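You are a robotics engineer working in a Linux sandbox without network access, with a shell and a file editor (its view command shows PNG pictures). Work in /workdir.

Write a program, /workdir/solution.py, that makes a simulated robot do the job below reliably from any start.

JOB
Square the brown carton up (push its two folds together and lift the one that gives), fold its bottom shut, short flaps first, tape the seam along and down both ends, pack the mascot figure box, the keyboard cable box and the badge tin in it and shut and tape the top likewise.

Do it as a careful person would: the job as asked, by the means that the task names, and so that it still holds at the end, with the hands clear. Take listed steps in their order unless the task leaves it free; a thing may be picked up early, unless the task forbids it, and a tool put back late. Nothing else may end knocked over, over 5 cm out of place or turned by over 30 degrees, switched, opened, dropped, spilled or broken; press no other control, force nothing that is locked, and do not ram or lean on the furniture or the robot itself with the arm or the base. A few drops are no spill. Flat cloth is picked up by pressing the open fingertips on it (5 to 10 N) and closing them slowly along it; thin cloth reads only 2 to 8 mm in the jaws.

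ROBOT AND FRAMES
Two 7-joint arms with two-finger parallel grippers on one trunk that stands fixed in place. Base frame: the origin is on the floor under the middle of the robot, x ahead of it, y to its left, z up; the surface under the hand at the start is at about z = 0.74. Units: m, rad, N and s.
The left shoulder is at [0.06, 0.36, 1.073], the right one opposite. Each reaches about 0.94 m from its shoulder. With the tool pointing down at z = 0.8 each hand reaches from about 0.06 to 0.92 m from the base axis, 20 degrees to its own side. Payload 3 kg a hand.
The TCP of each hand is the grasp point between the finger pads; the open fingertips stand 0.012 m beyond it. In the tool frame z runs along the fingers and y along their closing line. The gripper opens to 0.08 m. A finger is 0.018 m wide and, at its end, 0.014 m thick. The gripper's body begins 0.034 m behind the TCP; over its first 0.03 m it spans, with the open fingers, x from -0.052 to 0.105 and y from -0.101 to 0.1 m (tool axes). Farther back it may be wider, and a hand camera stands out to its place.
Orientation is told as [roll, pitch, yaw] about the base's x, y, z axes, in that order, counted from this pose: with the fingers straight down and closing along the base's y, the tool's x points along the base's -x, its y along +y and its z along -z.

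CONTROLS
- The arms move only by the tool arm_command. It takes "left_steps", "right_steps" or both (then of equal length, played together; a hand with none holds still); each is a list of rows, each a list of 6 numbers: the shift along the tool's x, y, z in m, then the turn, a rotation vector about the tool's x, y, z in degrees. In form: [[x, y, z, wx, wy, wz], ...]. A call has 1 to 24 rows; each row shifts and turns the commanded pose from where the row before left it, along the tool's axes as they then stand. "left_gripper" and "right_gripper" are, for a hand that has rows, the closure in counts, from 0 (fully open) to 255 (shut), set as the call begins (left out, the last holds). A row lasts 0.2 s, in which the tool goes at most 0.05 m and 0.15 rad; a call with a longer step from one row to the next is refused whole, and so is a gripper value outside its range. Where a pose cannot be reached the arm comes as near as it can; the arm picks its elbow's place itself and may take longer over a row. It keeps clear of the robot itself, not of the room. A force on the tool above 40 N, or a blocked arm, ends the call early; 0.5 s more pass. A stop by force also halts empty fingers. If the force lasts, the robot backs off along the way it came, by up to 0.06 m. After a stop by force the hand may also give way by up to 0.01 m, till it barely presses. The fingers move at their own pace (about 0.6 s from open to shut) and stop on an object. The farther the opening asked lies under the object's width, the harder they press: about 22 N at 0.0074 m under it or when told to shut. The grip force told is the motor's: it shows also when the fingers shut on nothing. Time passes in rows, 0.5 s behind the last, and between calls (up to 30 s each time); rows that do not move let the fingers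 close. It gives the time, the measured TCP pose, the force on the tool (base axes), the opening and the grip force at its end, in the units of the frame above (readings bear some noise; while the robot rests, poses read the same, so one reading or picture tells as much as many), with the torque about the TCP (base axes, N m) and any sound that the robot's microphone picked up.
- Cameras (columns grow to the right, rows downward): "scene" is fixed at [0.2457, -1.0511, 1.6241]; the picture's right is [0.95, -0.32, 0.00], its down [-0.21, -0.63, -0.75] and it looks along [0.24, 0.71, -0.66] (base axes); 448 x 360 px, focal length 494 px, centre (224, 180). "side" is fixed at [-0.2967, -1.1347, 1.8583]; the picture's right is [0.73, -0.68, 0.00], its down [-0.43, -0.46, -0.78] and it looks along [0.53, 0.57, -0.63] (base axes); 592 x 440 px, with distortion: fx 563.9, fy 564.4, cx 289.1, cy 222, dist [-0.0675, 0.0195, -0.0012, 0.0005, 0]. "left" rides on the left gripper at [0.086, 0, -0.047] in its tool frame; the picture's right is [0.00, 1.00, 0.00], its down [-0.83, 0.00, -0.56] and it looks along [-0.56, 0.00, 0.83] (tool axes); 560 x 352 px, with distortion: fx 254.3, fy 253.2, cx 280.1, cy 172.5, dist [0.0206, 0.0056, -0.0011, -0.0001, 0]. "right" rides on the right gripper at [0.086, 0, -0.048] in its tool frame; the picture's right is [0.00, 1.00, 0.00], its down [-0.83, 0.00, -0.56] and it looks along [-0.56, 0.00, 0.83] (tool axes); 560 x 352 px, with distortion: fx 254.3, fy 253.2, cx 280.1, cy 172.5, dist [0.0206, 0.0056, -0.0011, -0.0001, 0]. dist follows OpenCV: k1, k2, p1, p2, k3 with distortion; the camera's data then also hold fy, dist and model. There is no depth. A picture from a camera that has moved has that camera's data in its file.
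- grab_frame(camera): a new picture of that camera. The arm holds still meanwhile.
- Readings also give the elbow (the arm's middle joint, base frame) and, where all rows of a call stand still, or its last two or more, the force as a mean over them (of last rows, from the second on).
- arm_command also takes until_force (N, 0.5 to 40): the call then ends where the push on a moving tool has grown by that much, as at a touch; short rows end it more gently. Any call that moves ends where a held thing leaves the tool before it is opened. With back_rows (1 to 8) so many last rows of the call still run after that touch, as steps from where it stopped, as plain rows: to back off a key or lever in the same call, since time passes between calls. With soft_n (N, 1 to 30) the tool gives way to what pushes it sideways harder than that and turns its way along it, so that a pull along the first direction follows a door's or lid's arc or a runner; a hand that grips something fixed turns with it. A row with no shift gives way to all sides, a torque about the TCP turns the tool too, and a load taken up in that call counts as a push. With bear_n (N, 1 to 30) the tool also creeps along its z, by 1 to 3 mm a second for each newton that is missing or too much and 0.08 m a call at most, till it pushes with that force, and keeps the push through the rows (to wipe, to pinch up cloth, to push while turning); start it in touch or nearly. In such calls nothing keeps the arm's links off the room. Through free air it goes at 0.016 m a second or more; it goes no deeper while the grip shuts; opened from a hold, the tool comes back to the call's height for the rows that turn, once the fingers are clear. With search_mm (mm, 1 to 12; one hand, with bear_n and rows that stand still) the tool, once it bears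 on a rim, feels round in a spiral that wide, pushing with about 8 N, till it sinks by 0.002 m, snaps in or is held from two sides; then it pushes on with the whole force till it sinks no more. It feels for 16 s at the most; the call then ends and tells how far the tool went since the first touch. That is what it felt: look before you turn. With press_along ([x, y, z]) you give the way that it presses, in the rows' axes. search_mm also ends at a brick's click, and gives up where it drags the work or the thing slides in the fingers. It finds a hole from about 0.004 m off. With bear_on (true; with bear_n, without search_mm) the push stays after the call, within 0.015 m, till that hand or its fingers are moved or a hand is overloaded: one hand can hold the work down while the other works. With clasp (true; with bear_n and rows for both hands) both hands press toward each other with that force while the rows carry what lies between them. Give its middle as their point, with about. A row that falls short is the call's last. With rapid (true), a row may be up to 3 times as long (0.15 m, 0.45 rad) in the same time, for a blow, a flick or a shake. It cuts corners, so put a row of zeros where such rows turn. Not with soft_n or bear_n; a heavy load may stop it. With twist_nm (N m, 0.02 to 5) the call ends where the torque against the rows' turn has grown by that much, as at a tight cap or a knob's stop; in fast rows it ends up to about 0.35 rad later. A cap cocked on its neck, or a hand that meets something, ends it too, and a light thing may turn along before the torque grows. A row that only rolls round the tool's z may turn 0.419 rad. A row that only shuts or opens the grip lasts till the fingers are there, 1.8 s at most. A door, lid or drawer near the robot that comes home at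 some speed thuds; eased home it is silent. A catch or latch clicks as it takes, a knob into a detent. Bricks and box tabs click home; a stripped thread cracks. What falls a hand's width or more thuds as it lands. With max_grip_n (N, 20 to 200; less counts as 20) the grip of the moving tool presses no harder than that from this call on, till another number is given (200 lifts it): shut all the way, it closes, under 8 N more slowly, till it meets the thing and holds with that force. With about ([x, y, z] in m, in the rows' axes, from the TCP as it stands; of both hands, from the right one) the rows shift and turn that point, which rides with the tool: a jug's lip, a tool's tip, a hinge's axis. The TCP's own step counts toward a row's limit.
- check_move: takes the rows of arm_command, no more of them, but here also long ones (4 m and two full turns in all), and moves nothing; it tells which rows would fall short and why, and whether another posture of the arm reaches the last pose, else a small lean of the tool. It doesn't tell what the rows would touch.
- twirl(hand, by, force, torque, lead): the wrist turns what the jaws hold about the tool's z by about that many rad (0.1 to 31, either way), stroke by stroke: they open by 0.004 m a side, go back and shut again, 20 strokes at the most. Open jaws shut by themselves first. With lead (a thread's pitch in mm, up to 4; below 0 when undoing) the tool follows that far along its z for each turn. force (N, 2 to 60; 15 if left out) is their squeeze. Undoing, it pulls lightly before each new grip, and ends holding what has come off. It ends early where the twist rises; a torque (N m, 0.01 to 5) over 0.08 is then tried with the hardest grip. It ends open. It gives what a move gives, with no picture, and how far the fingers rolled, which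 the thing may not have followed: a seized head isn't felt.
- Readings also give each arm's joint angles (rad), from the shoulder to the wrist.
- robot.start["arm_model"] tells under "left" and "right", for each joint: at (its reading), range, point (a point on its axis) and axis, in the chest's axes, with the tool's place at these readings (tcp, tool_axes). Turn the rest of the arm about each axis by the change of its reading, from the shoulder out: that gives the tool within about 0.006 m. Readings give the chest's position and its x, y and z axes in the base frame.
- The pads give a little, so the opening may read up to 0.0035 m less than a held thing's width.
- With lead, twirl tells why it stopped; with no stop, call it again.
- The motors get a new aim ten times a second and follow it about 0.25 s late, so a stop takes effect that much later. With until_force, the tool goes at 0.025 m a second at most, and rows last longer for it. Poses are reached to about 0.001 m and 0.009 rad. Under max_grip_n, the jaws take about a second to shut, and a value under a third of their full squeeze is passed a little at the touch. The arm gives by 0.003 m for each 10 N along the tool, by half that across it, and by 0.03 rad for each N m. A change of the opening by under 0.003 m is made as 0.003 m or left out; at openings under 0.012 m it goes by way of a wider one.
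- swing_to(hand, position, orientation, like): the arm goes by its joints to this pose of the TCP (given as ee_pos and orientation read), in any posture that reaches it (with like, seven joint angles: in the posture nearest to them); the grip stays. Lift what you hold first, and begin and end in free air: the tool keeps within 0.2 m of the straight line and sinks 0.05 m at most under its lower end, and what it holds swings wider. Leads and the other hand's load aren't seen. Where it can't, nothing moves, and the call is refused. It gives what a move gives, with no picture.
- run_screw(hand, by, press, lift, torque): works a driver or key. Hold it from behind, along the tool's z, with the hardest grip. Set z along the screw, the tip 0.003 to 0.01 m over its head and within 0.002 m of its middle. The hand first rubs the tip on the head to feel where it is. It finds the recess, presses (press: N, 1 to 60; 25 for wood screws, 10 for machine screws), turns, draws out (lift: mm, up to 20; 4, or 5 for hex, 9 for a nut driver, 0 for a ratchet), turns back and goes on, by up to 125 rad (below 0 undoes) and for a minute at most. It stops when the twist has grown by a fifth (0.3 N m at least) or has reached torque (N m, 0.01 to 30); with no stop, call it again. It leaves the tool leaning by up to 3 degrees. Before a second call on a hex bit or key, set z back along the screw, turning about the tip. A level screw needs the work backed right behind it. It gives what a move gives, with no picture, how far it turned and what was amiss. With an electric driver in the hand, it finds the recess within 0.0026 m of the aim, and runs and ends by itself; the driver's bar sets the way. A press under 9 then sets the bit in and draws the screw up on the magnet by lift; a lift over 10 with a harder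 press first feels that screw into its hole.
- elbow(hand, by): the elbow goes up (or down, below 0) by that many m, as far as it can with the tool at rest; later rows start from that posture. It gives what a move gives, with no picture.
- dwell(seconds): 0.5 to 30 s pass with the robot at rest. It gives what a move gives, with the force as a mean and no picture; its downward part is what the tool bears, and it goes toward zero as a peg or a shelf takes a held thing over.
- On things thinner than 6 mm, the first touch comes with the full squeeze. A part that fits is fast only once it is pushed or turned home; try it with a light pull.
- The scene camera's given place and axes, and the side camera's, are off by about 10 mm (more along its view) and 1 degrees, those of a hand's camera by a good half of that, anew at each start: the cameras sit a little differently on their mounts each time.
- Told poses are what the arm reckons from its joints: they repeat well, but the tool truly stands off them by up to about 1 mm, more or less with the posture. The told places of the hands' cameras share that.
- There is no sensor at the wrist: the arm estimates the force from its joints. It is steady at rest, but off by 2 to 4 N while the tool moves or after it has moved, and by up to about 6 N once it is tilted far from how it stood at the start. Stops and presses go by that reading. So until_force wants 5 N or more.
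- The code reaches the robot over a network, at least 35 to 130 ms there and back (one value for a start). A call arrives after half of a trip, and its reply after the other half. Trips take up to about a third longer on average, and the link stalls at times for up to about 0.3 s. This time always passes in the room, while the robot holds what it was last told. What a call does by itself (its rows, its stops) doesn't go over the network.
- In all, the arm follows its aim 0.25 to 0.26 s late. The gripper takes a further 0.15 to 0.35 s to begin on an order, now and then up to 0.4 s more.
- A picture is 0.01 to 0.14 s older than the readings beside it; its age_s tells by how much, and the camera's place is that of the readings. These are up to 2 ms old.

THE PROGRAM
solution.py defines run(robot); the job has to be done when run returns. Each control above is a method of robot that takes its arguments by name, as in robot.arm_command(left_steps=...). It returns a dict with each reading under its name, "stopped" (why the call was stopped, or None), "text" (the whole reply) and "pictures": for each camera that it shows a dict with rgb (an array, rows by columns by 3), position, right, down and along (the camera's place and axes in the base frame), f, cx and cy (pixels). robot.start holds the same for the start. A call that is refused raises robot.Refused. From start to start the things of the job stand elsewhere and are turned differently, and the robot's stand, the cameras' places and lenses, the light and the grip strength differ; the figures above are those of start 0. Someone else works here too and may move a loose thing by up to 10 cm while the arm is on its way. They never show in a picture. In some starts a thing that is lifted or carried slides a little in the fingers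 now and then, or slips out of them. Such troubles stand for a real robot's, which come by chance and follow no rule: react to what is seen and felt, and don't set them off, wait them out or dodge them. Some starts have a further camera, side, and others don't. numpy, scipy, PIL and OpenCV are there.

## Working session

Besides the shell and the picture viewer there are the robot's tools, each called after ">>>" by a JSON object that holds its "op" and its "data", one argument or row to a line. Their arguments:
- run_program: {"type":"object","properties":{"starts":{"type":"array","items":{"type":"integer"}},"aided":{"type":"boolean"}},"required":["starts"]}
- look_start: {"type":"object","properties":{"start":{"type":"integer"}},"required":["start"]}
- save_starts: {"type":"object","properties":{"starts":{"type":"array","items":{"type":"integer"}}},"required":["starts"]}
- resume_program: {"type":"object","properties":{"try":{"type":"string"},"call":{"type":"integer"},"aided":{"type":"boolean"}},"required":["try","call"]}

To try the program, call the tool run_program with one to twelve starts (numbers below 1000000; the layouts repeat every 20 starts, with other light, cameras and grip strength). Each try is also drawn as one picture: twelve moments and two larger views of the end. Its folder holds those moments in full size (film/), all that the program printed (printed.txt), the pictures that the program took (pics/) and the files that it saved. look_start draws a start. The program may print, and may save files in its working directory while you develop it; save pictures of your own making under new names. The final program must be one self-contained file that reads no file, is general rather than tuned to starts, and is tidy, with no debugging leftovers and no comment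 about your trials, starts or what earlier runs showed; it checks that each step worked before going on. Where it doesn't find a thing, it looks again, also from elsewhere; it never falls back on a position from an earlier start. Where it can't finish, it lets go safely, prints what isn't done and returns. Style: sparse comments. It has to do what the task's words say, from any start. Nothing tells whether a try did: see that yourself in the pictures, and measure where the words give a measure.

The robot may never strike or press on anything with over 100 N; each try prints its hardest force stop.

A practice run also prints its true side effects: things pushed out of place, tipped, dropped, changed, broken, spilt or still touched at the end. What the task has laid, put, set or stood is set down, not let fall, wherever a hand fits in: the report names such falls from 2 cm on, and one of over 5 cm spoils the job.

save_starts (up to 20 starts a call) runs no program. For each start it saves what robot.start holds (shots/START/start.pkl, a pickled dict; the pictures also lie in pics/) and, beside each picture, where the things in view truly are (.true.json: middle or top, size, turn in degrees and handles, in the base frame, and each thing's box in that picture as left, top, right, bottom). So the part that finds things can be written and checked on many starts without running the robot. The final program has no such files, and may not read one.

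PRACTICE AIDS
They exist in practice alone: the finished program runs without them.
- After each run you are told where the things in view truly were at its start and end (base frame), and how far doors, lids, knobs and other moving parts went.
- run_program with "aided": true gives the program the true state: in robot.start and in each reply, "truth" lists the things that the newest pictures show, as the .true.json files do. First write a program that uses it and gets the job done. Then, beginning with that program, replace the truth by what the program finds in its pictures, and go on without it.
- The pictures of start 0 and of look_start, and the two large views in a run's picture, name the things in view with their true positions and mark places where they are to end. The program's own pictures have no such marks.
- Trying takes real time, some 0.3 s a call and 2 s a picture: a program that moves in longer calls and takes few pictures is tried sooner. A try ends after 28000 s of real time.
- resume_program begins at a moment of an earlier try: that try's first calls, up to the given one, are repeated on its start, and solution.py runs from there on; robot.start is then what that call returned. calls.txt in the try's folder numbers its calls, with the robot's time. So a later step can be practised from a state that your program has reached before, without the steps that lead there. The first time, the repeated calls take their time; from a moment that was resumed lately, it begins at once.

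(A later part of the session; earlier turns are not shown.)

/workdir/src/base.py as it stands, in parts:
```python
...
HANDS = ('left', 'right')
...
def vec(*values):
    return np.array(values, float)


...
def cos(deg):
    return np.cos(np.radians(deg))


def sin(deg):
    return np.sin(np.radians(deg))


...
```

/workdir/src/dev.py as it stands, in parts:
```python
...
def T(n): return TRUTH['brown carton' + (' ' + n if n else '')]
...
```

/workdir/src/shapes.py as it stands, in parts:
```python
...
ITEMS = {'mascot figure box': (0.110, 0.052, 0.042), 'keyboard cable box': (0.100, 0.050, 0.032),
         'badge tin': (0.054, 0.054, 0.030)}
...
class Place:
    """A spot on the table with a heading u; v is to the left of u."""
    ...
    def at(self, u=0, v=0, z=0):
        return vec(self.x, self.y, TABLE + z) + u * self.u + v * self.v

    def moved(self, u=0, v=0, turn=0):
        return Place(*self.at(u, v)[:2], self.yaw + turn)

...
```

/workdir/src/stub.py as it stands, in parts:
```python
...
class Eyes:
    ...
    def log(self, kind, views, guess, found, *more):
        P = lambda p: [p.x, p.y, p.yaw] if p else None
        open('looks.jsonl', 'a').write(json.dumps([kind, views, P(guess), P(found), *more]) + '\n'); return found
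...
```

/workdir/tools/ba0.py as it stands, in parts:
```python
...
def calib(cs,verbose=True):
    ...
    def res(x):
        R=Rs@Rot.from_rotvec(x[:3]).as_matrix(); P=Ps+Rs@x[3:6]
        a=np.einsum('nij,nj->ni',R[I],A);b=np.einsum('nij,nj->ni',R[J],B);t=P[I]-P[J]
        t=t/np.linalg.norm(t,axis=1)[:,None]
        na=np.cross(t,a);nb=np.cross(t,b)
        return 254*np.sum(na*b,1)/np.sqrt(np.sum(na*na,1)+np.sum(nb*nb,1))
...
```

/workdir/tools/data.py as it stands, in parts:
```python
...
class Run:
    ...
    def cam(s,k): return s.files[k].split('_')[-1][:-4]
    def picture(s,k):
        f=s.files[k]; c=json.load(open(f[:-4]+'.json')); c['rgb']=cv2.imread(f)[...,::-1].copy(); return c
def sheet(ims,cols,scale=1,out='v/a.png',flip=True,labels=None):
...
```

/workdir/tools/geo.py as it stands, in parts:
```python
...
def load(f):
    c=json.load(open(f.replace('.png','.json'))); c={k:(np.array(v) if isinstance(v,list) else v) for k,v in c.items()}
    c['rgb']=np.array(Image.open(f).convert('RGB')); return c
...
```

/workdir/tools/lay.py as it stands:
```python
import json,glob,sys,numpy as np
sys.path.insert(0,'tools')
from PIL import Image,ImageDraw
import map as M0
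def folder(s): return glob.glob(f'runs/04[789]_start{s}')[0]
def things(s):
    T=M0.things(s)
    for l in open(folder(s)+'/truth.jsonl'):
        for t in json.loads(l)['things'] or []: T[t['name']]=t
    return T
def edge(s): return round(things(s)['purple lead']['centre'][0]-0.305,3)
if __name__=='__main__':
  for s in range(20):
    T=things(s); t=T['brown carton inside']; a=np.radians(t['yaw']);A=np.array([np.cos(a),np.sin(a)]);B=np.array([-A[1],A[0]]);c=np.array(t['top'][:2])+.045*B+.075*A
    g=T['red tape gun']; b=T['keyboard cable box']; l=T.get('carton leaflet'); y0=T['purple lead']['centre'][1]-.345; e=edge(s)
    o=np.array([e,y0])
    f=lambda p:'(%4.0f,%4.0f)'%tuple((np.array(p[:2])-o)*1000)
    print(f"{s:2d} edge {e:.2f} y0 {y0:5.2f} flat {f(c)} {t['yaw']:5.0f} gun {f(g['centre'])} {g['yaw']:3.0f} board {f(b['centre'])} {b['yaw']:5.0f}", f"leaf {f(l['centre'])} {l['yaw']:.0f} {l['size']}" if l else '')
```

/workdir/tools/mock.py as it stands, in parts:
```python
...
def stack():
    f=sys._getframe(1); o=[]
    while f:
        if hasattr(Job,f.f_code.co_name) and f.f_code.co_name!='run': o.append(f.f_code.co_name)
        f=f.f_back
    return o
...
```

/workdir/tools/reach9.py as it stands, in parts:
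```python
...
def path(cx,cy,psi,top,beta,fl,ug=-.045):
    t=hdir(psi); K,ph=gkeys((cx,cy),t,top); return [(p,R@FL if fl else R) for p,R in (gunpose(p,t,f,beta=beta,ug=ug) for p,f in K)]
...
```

View /workdir/v/a.png

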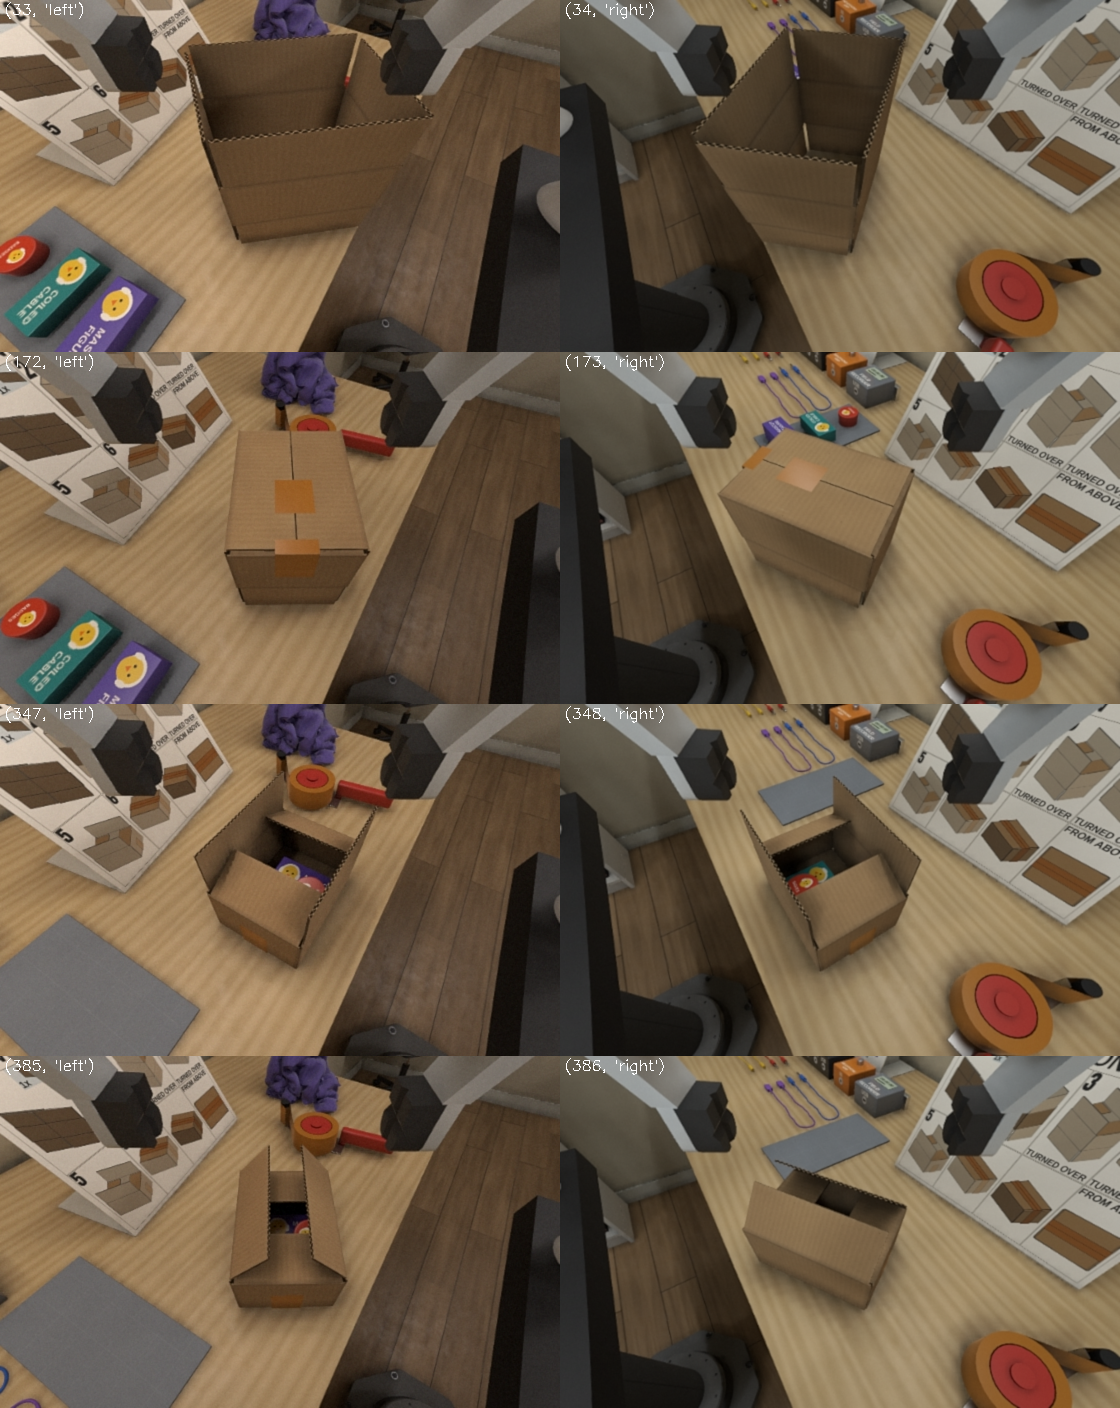

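```bash
cd /workdir && python3 -c "import cv2,scipy,numpy;print(cv2.__version__,scipy.__version__,numpy.__version__)"; python3 - <<'E'
import pickle,numpy as np
s=pickle.load(open('shots/3/start.pkl','rb')); print(s.keys()); print({k:(v if k!='rgb' else v.shape) for k,v in s['pictures']['left'].items()}); print(s['left_ee_pos'],s['left_orientation'])
for n in (0,1,2,3,4,5):
    s=pickle.load(open(f'shots/{n}/start.pkl','rb'))
    from scipy.spatial.transform import Rotation
    for h in('left','right'):
        c=s['pictures'][h]; R=Rotation.from_euler('xyz',s[h+'_orientation']).as_matrix()@np.diag([-1,1,-1.])
        print(n,h,c['rgb'].shape,c['f'],c.get('fy'),c['cx'],c['cy'],c.get('dist'),(R.T@(np.array(c['position'])-s[h+'_ee_pos'])).round(4),(R.T@np.array(c['along'])).round(3))
E
python3 - <<'E'
import sys; sys.path.insert(0,'/workdir/tools'); import os; os.chdir('/workdir'); from data import *
for n in ('047_start1','071_start1'):
    R=Run(n); print([(k,R.cam(k),R.picture(k)['position']) for k in sorted(R.files)[:10]])
E
```

```text
4.12.0 1.16.1 2.3.5
dict_keys(['stopped', 'text', 't', 'left_ee_pos', 'left_orientation', 'left_force', 'left_wrist_torque', 'left_width', 'left_grasp_force', 'left_joint angles', 'left_elbow', 'right_ee_pos', 'right_orientation', 'right_force', 'right_wrist_torque', 'right_width', 'right_grasp_force', 'right_joint angles', 'right_elbow', 'chest position', 'chest axes', 'pictures', 'arm_model'])
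{'position': array([0.5365, 0.1472, 1.0877]), 'right': array([-0.0015,  1.    , -0.0012]), 'down': array([0.8268, 0.002 , 0.5626]), 'along': array([ 5.626e-01, -2.000e-04, -8.268e-01]), 'f': 254.3, 'cx': 280.1, 'cy': 172.5, 'fy': 253.2, 'dist': array([ 0.0206,  0.0056, -0.0011, -0.0001,  0.    ]), 'model': 'radial', 'age_s': 0.054, 'rgb': (352, 560, 3)}
[0.6214, 0.1469, 1.0403] [0.0, 0.0, 0.0]
0 left (352, 560, 3) 254.3 253.2 280.1 172.5 [ 0.0206  0.0056 -0.0011 -0.0001  0.    ] [ 0.0863  0.0003 -0.0472] [-0.563 -0.001  0.826]
0 right (352, 560, 3) 254.3 253.2 280.1 172.5 [ 0.0206  0.0056 -0.0011 -0.0001  0.    ] [ 0.0863  0.0004 -0.0479] [-0.563 -0.002  0.827]
1 left (352, 560, 3) 254.3 253.2 280.1 172.5 [ 0.0206  0.0056 -0.0011 -0.0001  0.    ] [ 0.0859 -0.001  -0.0476] [-0.562  0.001  0.827]
1 right (352, 560, 3) 254.3 253.2 280.1 172.5 [ 0.0206  0.0056 -0.0011 -0.0001  0.    ] [ 0.0863 -0.0009 -0.0478] [-0.562  0.     0.827]
2 left (352, 560, 3) 254.3 253.2 280.1 172.5 [ 0.0206  0.0056 -0.0011 -0.0001  0.    ] [ 0.0861 -0.0011 -0.0475] [-0.562  0.     0.828]
2 right (352, 560, 3) 254.3 253.2 280.1 172.5 [ 0.0206  0.0056 -0.0011 -0.0001  0.    ] [ 0.0863 -0.0006 -0.0477] [-0.562  0.     0.827]
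3 left (352, 560, 3) 254.3 253.2 280.1 172.5 [ 0.0206  0.0056 -0.0011 -0.0001  0.    ] [ 0.0849  0.0003 -0.0474] [-0.563 -0.     0.827]
3 right (352, 560, 3) 254.3 253.2 280.1 172.5 [ 0.0206  0.0056 -0.0011 -0.0001  0.    ] [ 0.0846 -0.0001 -0.048 ] [-0.562  0.001  0.827]
4 left (352, 560, 3) 254.3 253.2 280.1 172.5 [ 0.0206  0.0056 -0.0011 -0.0001  0.    ] [ 0.0865 -0.0004 -0.0475] [-0.562 -0.     0.827]
4 right (352, 560, 3) 254.3 253.2 280.1 172.5 [ 0.0206  0.0056 -0.0011 -0.0001  0.    ] [ 0.0865  0.0001 -0.0479] [-0.563 -0.002  0.827]
5 left (352, 560, 3) 254.3 253.2 280.1 172.5 [ 0.0206  0.0056 -0.0011 -0.0001  0.    ] [ 0.0849 -0.0002 -0.0476] [-0.562  0.001  0.827]
5 right (352, 560, 3) 254.3 253.2 280.1 172.5 [ 0.0206  0.0056 -0.0011 -0.0001  0.    ] [ 0.0851 -0.0002 -0.0475] [-0.563  0.     0.826]Traceback (most recent call last):
  File "<stdin>", line 3, in <module>
  File "/workdir/tools/data.py", line 6, in __init__
    ks=[l['k'] for l in s.log]; s.files=dict(zip(ks,fs[len(fs)-len(ks):])); s.truth={l['k']:{t['name']:t for t in l['things'] or []} for l in s.log}
        ~^^^^^
KeyError: 'k'
```

```bash
cd /workdir && head -c 300 runs/047_start1/truth.jsonl; echo; wc -l runs/047_start1/truth.jsonl; sed -i "s/        ks=\[l\['k'\]/        s.log=[dict(l,k=l.get('k',i)) for i,l in enumerate(s.log)]\n        ks=[l['k']/" tools/data.py; python3 - <<'E'
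import sys; sys.path.insert(0,'/workdir/tools'); import os; os.chdir('/workdir'); from data import *
for n in ('047_start1','071_start1'):
    R=Run(n); print([(k,R.cam(k),R.picture(k)['position']) for k in sorted(R.files)[:10]])
E
```

```text
{"t": null, "things": [{"name": "brown carton", "centre": [0.544, -0.041, 0.742], "size": [0.21, 0.101, 0.004], "yaw": -106.0, "tilt": 0, "foot_top_z": [0.74, 0.743]}, {"name": "mascot figure box", "centre": [0.609, 0.194, 0.767], "size": [0.11, 0.052, 0.042], "yaw": 95.0, "tilt": 0, "foot_top_z": [
10 runs/047_start1/truth.jsonl
[(0, 'left', [0.3603, 0.1788, 1.1996]), (1, 'right', [0.3591, -0.4215, 1.2002]), (2, 'left', [0.4505, 0.0789, 1.1598]), (3, 'right', [0.4503, -0.3213, 1.1603]), (4, 'left', [0.4997, 0.1994, 1.2001]), (5, 'right', [0.4987, -0.4411, 1.2005]), (6, 'left', [0.4794, 0.3587, 1.1608]), (7, 'right', [0.4799, -0.6003, 1.1609]), (8, 'left', [0.5998, 0.3781, 1.1796]), (9, 'right', [0.5994, -0.6202, 1.1806])]
[(3, 'left', [0.3611, 0.1798, 1.2]), (4, 'right', [0.3595, -0.4214, 1.2005]), (6, 'left', [0.4509, 0.0801, 1.16]), (7, 'right', [0.4501, -0.3212, 1.1604]), (9, 'left', [0.4996, 0.1983, 1.2005]), (10, 'right', [0.4992, -0.4406, 1.2006]), (12, 'left', [0.4787, 0.3584, 1.1604]), (13, 'right', [0.4794, -0.6005, 1.1604]), (15, 'left', [0.5995, 0.3775, 1.1799]), (16, 'right', [0.5997, -0.6202, 1.1808])]
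```

```bash
cd /workdir && cat > src/view.py <<'E'


# ---------------------------------------------------------------- pictures

class View:
    """An undistorted picture from a hand's camera."""

    def __init__(self, hand, picture):
        self.hand = hand
        self.focal, self.centre = vec(picture['f'], picture.get('fy', picture['f'])), vec(picture['cx'], picture['cy'])
        lens = np.array([[self.focal[0], 0, self.centre[0]], [0, self.focal[1], self.centre[1]], [0, 0, 1]])
        self.size = picture['rgb'].shape[1::-1]
        maps = cv2.initUndistortRectifyMap(lens, vec(*picture.get('dist', (0, 0, 0, 0))), None, lens, self.size, cv2.CV_32FC1)
        self.rgb = cv2.remap(np.ascontiguousarray(picture['rgb']), *maps, cv2.INTER_CUBIC, borderMode=cv2.BORDER_REPLICATE)
        axes = np.column_stack([picture[k] for k in ('right', 'down', 'along')])
        self.told = self.eye, self.axes = vec(*picture['position']), Rotation.from_matrix(axes).as_matrix()
        rays = self.rays(np.stack(np.meshgrid(*map(np.arange, self.size)), -1))
        self.free = (rays[..., 1] < 0.27) | (np.abs(rays[..., 0]) < 0.27)

    def rays(self, pixels):
        return np.concatenate([(pixels - self.centre) / self.focal, np.ones_like(pixels[..., :1])], -1)

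    def mounted(self, error):
        return self.told[0] + self.told[1] @ error[3:], self.told[1] @ Rotation.from_rotvec(error[:3]).as_matrix()

    def project(self, points):
        q = (points - self.eye) @ self.axes
        return q[..., :2] / np.maximum(q[..., 2:], 1e-3) * self.focal + self.centre


def mount_errors(views):
    """How each hand's camera truly sits, from the features that the views share."""
    sift, found = cv2.SIFT_create(2000, contrastThreshold=0.012, enable_precise_upscale=True), []
    for view in views:
        grey = cv2.cvtColor(view.rgb, cv2.COLOR_RGB2GRAY)
        keys, marks = sift.detectAndCompute(cv2.convertScaleAbs(grey, alpha=130 / np.median(grey)), view.free.astype(np.uint8))
        found.append((view.rays(cv2.KeyPoint_convert(keys)), marks))
    pairs = [(i, j, found[i][0][a.queryIdx], found[j][0][a.trainIdx]) for i in range(len(views)) for j in range(i)
             for a, b in cv2.BFMatcher().knnMatch(found[i][1], found[j][1], k=2) if a.distance < 0.75 * b.distance]
    i, j, first, second = map(np.array, zip(*pairs))

    def misses(x):
        eyes, axes = map(np.array, zip(*[v.mounted(x.reshape(2, 6)[HANDS.index(v.hand)]) for v in views]))
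        a, b, base = np.einsum('nij,nj->ni', axes[i], first), np.einsum('nij,nj->ni', axes[j], second), eyes[i] - eyes[j]
        na, nb = np.cross(base, a), np.cross(base, b)
        return views[0].focal[0] * (na * b).sum(1) / np.sqrt((na * na + nb * nb).sum(1))

    x = np.zeros(12)
    for scale in (4, 1.5, 0.5):
        x = least_squares(lambda x: np.r_[misses(x), x / 0.03], x, loss='cauchy', f_scale=scale, x_scale=0.01).x
    return dict(zip(HANDS, x.reshape(2, 6))), misses(x), i, j
E
cat > tools/penv.py <<'E'
import sys,os,pickle,time; sys.path.insert(0,'tools')
from data import *
def note(*a): pass
for f in ('base','shapes','view','sight'):
    if os.path.exists(f'src/{f}.py'): exec(compile(open(f'src/{f}.py').read(),f'src/{f}.py','exec'))
np.set_printoptions(precision=2,suppress=True,linewidth=170)
def survey_run(s): return Run(os.path.basename(glob.glob(f'runs/04[789]_start{s}')[0]))
def raw_views(R,ks): return [View(R.cam(k),R.picture(k)) for k in ks]
E
cat > /tmp/c.py <<'E'
exec(open('tools/penv.py').read())
for s in range(20):
    R=survey_run(s); t=time.time(); V=raw_views(R,sorted(R.files)[:10]); e,m,i,j=mount_errors(V); ok=abs(m)<1
    print(s,len(m),ok.sum(),m[ok].std().round(2),*[f"{np.degrees(e[h][:3])} {e[h][3:]*1000}" for h in HANDS],round(time.time()-t,1))
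    pickle.dump(e,open(R.d+'/mount.pkl','wb'))
E
python3 /tmp/c.py
```

```text
0 3349 1353 0.41 [ 0.04  0.62 -0.16] [-0.01 -2.51 -0.59] [ 0.65 -0.24 -0.16] [-3.47 -4.03 -9.26] 2.3
1 2965 1185 0.4 [ 0.01 -0.26 -0.38] [-2.3   3.94  6.07] [-0.5  -0.27 -0.65] [0.57 2.77 1.32] 2.4
2 3093 1232 0.44 [-0.31 -0.22  0.27] [-2.93 -1.6   8.06] [-0.04 -0.1   0.39] [2.8  2.97 9.17] 2.2
3 3261 1311 0.4 [ 0.19 -0.18  0.01] [ 2.97 -5.13  0.59] [0.   0.29 0.05] [-1.46  3.2  -6.74] 2.3
4 3322 1268 0.41 [ 0.13  0.86 -0.05] [-5.85  0.7  -5.65] [ 0.36  0.28 -0.5 ] [ 4.04 -2.14 -4.08] 2.3
5 3005 1310 0.41 [-0.79 -0.28  0.56] [-1.23  1.7  -1.9 ] [ 0.04 -0.65 -0.06] [-3.9  -1.34 -5.5 ] 2.2
6 3060 1251 0.4 [-0.76 -0.01  0.44] [-4.4  -5.23 19.41] [ 0.04  0.29 -0.26] [-0.9   2.88  8.  ] 2.3
7 3123 1253 0.4 [0.34 0.16 0.13] [  1.73   3.45 -16.87] [-0.47  0.1  -0.16] [-0.51  0.14 -0.5 ] 3.2
8 3356 1293 0.39 [ 0.26 -0.6   0.34] [-2.35  1.3   6.97] [ 0.14 -0.04 -0.01] [ 0.27 -3.85 -4.8 ] 2.6
9 3374 1400 0.4 [-0.04 -0.42  0.11] [ 1.54  1.58 -5.37] [-0.21  0.55 -0.62] [ -3.13   1.95 -10.46] 2.8
10 2633 1010 0.41 [-0.09  0.14 -0.23] [ 3.25  0.08 -9.23] [-0.34  0.08  0.31] [9.21 2.17 3.52] 2.4
11 2831 921 0.41 [-0.33  0.15 -0.26] [-2.08  3.02 -2.01] [-0.22 -0.57  0.59] [ 4.23 -2.82 -3.18] 2.9
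12 3196 1354 0.41 [ 0.66 -0.05 -0.38] [ 1.58  2.83 -2.89] [-0.13  0.29  0.28] [ 5.05 -6.43 -0.37] 1.8
13 3132 1297 0.38 [-0.19  0.04 -0.33] [ 3.98 -4.46 -1.92] [-0.56  0.09 -0.03] [5.53 2.68 3.49] 1.7
14 2727 965 0.4 [-1.05  0.41 -0.14] [ 0.12 -0.65  3.99] [0.11 0.17 0.2 ] [ 1.22 -2.63  9.02] 2.0
15 3505 1522 0.41 [-0.5   0.16  0.06] [-1.24  4.06 12.52] [-0.41  0.05 -0.04] [-1.73  0.77 -3.51] 2.0
16 2955 1100 0.45 [-0.14 -0.03 -0.14] [ -2.67 -10.63   3.02] [-0.42 -0.3   0.21] [5.98 1.41 1.02] 2.4
17 3143 1214 0.4 [-0.52  0.18  0.17] [-0.08  0.86  2.18] [ 0.07  0.05 -0.81] [4.65 5.73 8.75] 2.1
18 2829 1081 0.41 [-0.18 -0.64 -0.41] [-0.04  4.96 -6.08] [-0.51  0.67 -0.26] [-6.05  2.82 -0.92] 2.8
19 2990 1276 0.38 [-0.36 -0.22  0.  ] [-6.25  1.83  2.  ] [-0.17  0.33 -0.76] [ 1.6  -0.28 -2.14] 2.2
```

```bash
cd /workdir && cat >> tools/penv.py <<'E'
import lay
def P(t): return Place(*t['centre'][:2],t['yaw'])
def true_layout(s):
    T=lay.things(s); t=T['brown carton inside']; l=T.get('carton leaflet')
    return dict(flat=Place(*t['top'][:2],t['yaw']).moved(.075,.045),gun=P(T['red tape gun']),tray=P(T['keyboard cable box']),foot=l and P(l).moved(0,-.0965),edge=lay.edge(s),**{n:P(T[n]) for n in ITEMS})
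def mounted_views(R,ks,e=None):
    e=e or pickle.load(open(R.d+'/mount.pkl','rb')); V=raw_views(R,ks)
    for v in V: v.eye,v.axes=v.mounted(e[v.hand])
    return V
E
cat > /tmp/c.py <<'E'
exec(open('tools/penv.py').read())
rows={}
for s in range(20):
    R=survey_run(s); V=mounted_views(R,sorted(R.files)[:10]); L=true_layout(s)
    g=L['gun']; f=L['flat']
    pts={'table':[f.at(u,v) for u in(-.1,0,.1) for v in(-.14,.14)]+[g.at(u,-.07) for u in (-.1,0)],'flat':[f.at(u,v,.007) for u in(-.12,.05,.12) for v in(-.09,0,.09)],
     'hub':[g.at(.035+.025*cos(a),.011+.025*sin(a),.054) for a in range(0,360,60)],'roll':[g.at(.035+.046*cos(a),.011+.046*sin(a),.054) for a in range(0,360,60)],
     'handle':[g.at(u,-.016,.044) for u in(-.14,-.1,-.06)],'tray':[L['tray'].at(u,v,.006) for u in(-.065,.065) for v in(-.135,.135)],
     'mascot':[L['mascot figure box'].at(u,v,.048) for u in(-.05,.05) for v in(-.02,.02)],'cable':[L['keyboard cable box'].at(u,v,.038) for u in(-.045,.045) for v in(-.02,.02)],
     'tin':[L['badge tin'].at(.023*cos(a),.023*sin(a),.036) for a in range(0,360,60)]}
    out=[]
    for h in HANDS:
        col={}
        for n,p in pts.items():
            c=[]
            for v in V:
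                if v.hand!=h: continue
                q=np.round(v.project(np.array(p))).astype(int); ok=(q>2).all(1)&(q<np.array(v.size)-3).all(1); q=q[ok]; q=q[v.free[q[:,1],q[:,0]]]
                b=cv2.blur(v.rgb.astype(np.float32),(3,3)); c+=list(b[q[:,1],q[:,0]])
                if n=='table' and len(q)>3: out.append(int(np.median(b[q[:,1],q[:,0],1])))
            if len(c)>2: col[n]=np.log(np.median(c,0)+4)
        out.append(np.exp(col['table']).round())
        for n,c in col.items():
            d=c-col['table']; rows.setdefault(n,[]).append((d[1],d[0]-d[1],d[2]-d[1]))
    if s<12: print(s,*out)
for n,r in rows.items(): print(n,len(r),np.median(r,0),np.percentile(r,5,axis=0),np.percentile(r,95,axis=0))
E
python3 /tmp/c.py
```

```text
0 145 142 151 142 [193. 148. 100.] 158 145 148 137 153 [182. 153. 109.]
1 120 134 101 124 117 [152. 125.  89.] 135 132 119 133 121 [151. 131.  99.]
2 124 130 137 136 [171. 138.  99.] 135 119 120 129 114 [159. 127.  90.]
3 171 157 163 147 [184. 162. 128.] 148 146 146 148 143 [172. 152. 119.]
4 118 119 117 118 [157. 123.  83.] 116 120 114 121 128 [154. 125.  88.]
5 113 113 114 115 [142. 119.  90.] 130 113 133 130 114 [159. 128.  95.]
6 128 107 154 121 [170. 140.  94.] 139 133 135 147 161 [173. 145. 101.]
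7 144 160 175 151 [185. 159. 116.] 152 142 142 142 140 [173. 147. 111.]
8 138 147 149 143 [184. 150. 106.] 152 150 149 135 149 [187. 153. 108.]
9 121 113 138 118 [152. 126.  94.] 103 105 100 113 111 [129. 110.  84.]
10 145 145 127 127 127 [167. 134.  91.] 149 162 150 150 149 [186. 155. 105.]
11 135 126 130 129 [169. 134.  94.] 140 148 149 133 150 [179. 148. 105.]
table 40 [0. 0. 0.] [0. 0. 0.] [0. 0. 0.]
flat 40 [-0.15  0.06 -0.05] [-0.2   0.04 -0.07] [-0.07  0.08 -0.02]
hub 40 [-0.82  0.84  0.15] [-0.99  0.61  0.07] [-0.59  0.96  0.23]
roll 40 [-0.27  0.25 -0.46] [-0.35  0.23 -0.55] [-0.2   0.29 -0.22]
handle 40 [-0.73  0.74  0.18] [-0.83  0.58  0.08] [-0.53  0.81  0.22]
tray 40 [-0.29 -0.16  0.33] [-0.37 -0.19  0.29] [-0.19 -0.12  0.37]
mascot 40 [-0.55  0.02  0.79] [-0.68 -0.03  0.57] [-0.33  0.07  0.93]
cable 40 [-0.17 -0.72  0.26] [-0.35 -0.89  0.18] [-0.02 -0.59  0.31]
tin 40 [-0.67  0.61  0.09] [-0.77  0.47  0.01] [-0.42  0.72  0.19]
```

```bash
cd /workdir && cat > /tmp/c.py <<'E'
exec(open('tools/penv.py').read())
ims=[]
for n,k in (('071_start1',347),('071_start2',None),('071_start15',None)):
    R=Run(n); B=[l for l in R.looks if l[0]=='box']; k=k or B[1 if n.endswith('15') else -1][1][1]
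    v=raw_views(R,[k])[0]; l=np.log(cv2.GaussianBlur(v.rgb.astype(np.float32),(0,0),1)+6)
    c=l[...,0]-l[...,2]; c2=l[...,0]-l[...,1]
    gx=cv2.Sobel(l,-1,1,0)/8; gy=cv2.Sobel(l,-1,0,1)/8
    m=np.sqrt((gx**2+gy**2).mean(-1))
    ims+=[np.clip(128+(c2-np.median(c2))*900,0,255),np.clip(m*3000,0,255)]
sheet(ims,2)
E
python3 /tmp/c.py
```

```text
(no output)
```

View /workdir/v/a.png

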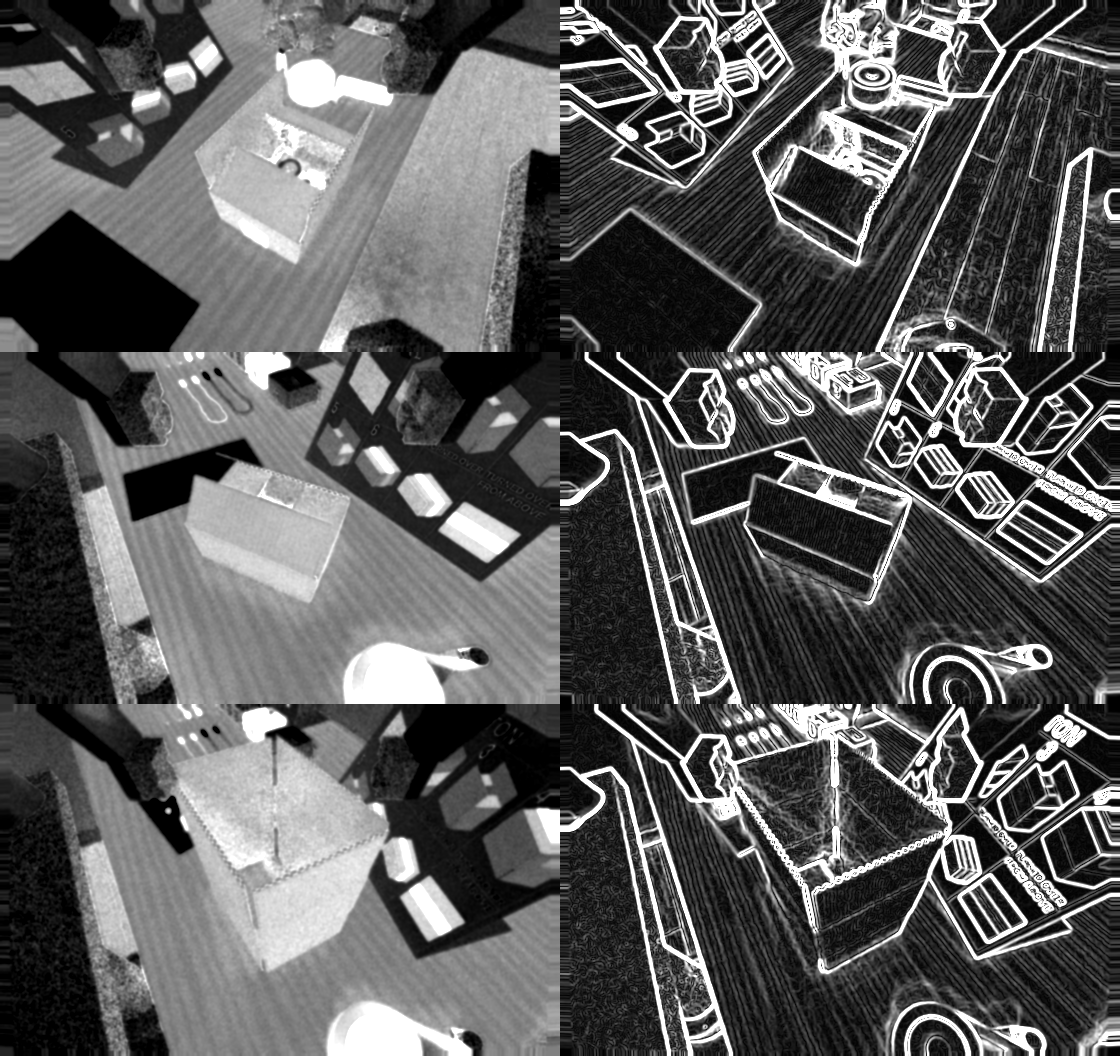

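```bash
cd /workdir && cat > /tmp/c.py <<'E'
exec(open('tools/penv.py').read())
R=Run('071_start0'); 
for k in (64,65,308,309):
    if k in R.truth:
        for n,t in R.truth[k].items():
            if n.startswith('brown') and k in(64,308): print(k,n[13:],t.get('size'),t.get('foot_top_z'),t.get('centre'))
V=raw_views(R,sorted(R.files)[:10]); e=mount_errors(V)[0]; pickle.dump(e,open(R.d+'/mount.pkl','wb'))
for s in (1,2,7,15):
    Q=Run(f'071_start{s}'); pickle.dump(mount_errors(raw_views(Q,sorted(Q.files)[:10]))[0],open(Q.d+'/mount.pkl','wb'))
    e2=pickle.load(open(Q.d+'/mount.pkl','rb')); e1=pickle.load(open(survey_run(s).d+'/mount.pkl','rb')); print(s,[(np.degrees((e2[h]-e1[h])[:3]),(e2[h]-e1[h])[3:]*1000) for h in HANDS])
l=[l for l in R.looks if l[0]=='gun'][1]; v=mounted_views(R,l[1])[0]; g=Place(*l[3])
def ortho(v,g,z,ur,vr,res=.0003):
    U,W=np.meshgrid(np.arange(*ur,res),np.arange(vr[1],vr[0],-res)); m=v.project(g.at(z=z)+U[...,None]*g.u+W[...,None]*g.v).astype(np.float32)
    im=cv2.remap(v.rgb,m[...,0],m[...,1],cv2.INTER_CUBIC)
    for k in range(int(ur[0]*100),int(ur[1]*100)+1):
        x=int((k/100-ur[0])/res); im[::4,x:x+1]=(0,255,255)
        if k%2==0: cv2.putText(im,str(k*10),(x,10),0,.35,(0,0,255))
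    for k in range(int(vr[0]*100),int(vr[1]*100)+1):
        y=int((vr[1]-k/100)/res); im[y:y+1,::4]=(0,255,255); cv2.putText(im,str(k*10),(0,y),0,.35,(0,0,255))
    return im
sheet([ortho(v,g,.054,(-.17,.17),(-.08,.08)),ortho(v,g,.044,(-.17,.17),(-.08,.08))],1,flip=False)
E
python3 /tmp/c.py
```

```text
64  [0.21, 0.101, 0.004] [0.816, 0.917] [0.385, -0.241, 0.866]
64 inside [0.198, 0.138] None None
64 right bottom flap None None [0.464, -0.351, 0.951]
64 left bottom flap None None [0.459, -0.137, 0.951]
64 front bottom flap None None [0.385, -0.241, 0.955]
64 back bottom flap None None [0.538, -0.247, 0.955]
64 right wall None None [0.464, -0.351, 0.866]
64 left wall None None [0.459, -0.137, 0.866]
64 back wall None None [0.538, -0.247, 0.866]
64 right top flap None None [0.464, -0.351, 0.782]
64 left top flap None None [0.459, -0.137, 0.782]
64 front top flap None None [0.385, -0.241, 0.778]
64 back top flap None None [0.538, -0.247, 0.778]
308  [0.21, 0.101, 0.004] [0.742, 0.843] [0.386, -0.23, 0.792]
308 inside [0.198, 0.138] None None
308 right top flap None None [0.46, -0.122, 0.877]
308 left top flap None None [0.465, -0.335, 0.877]
308 front top flap None None [0.386, -0.23, 0.881]
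308 back top flap None None [0.539, -0.227, 0.881]
308 right wall None None [0.46, -0.122, 0.793]
308 left wall None None [0.465, -0.335, 0.793]
308 back wall None None [0.539, -0.227, 0.793]
308 right bottom flap None None [0.461, -0.16, 0.746]
308 left bottom flap None None [0.464, -0.297, 0.746]
308 front bottom flap None None [0.424, -0.23, 0.742]
1 [(array([ 0.04,  0.01, -0.03]), array([ 0.01,  0.55, -0.56])), (array([ 0.01,  0.  , -0.02]), array([-0.33,  0.37, -0.55]))]
2 [(array([ 0.03, -0.01, -0.06]), array([-0.22,  0.02,  0.84])), (array([-0.07,  0.2 , -0.21]), array([-1.22,  0.74,  0.53]))]
7 [(array([-0.08,  0.09, -0.01]), array([-0.69, -0.68,  0.61])), (array([ 0.05, -0.02,  0.04]), array([0.12, 0.42, 1.2 ]))]
15 [(array([0.1 , 0.2 , 0.02]), array([-1.57,  0.78, -1.56])), (array([-0.08, -0.  ,  0.07]), array([-0.36, -1.11, -1.21]))]
```

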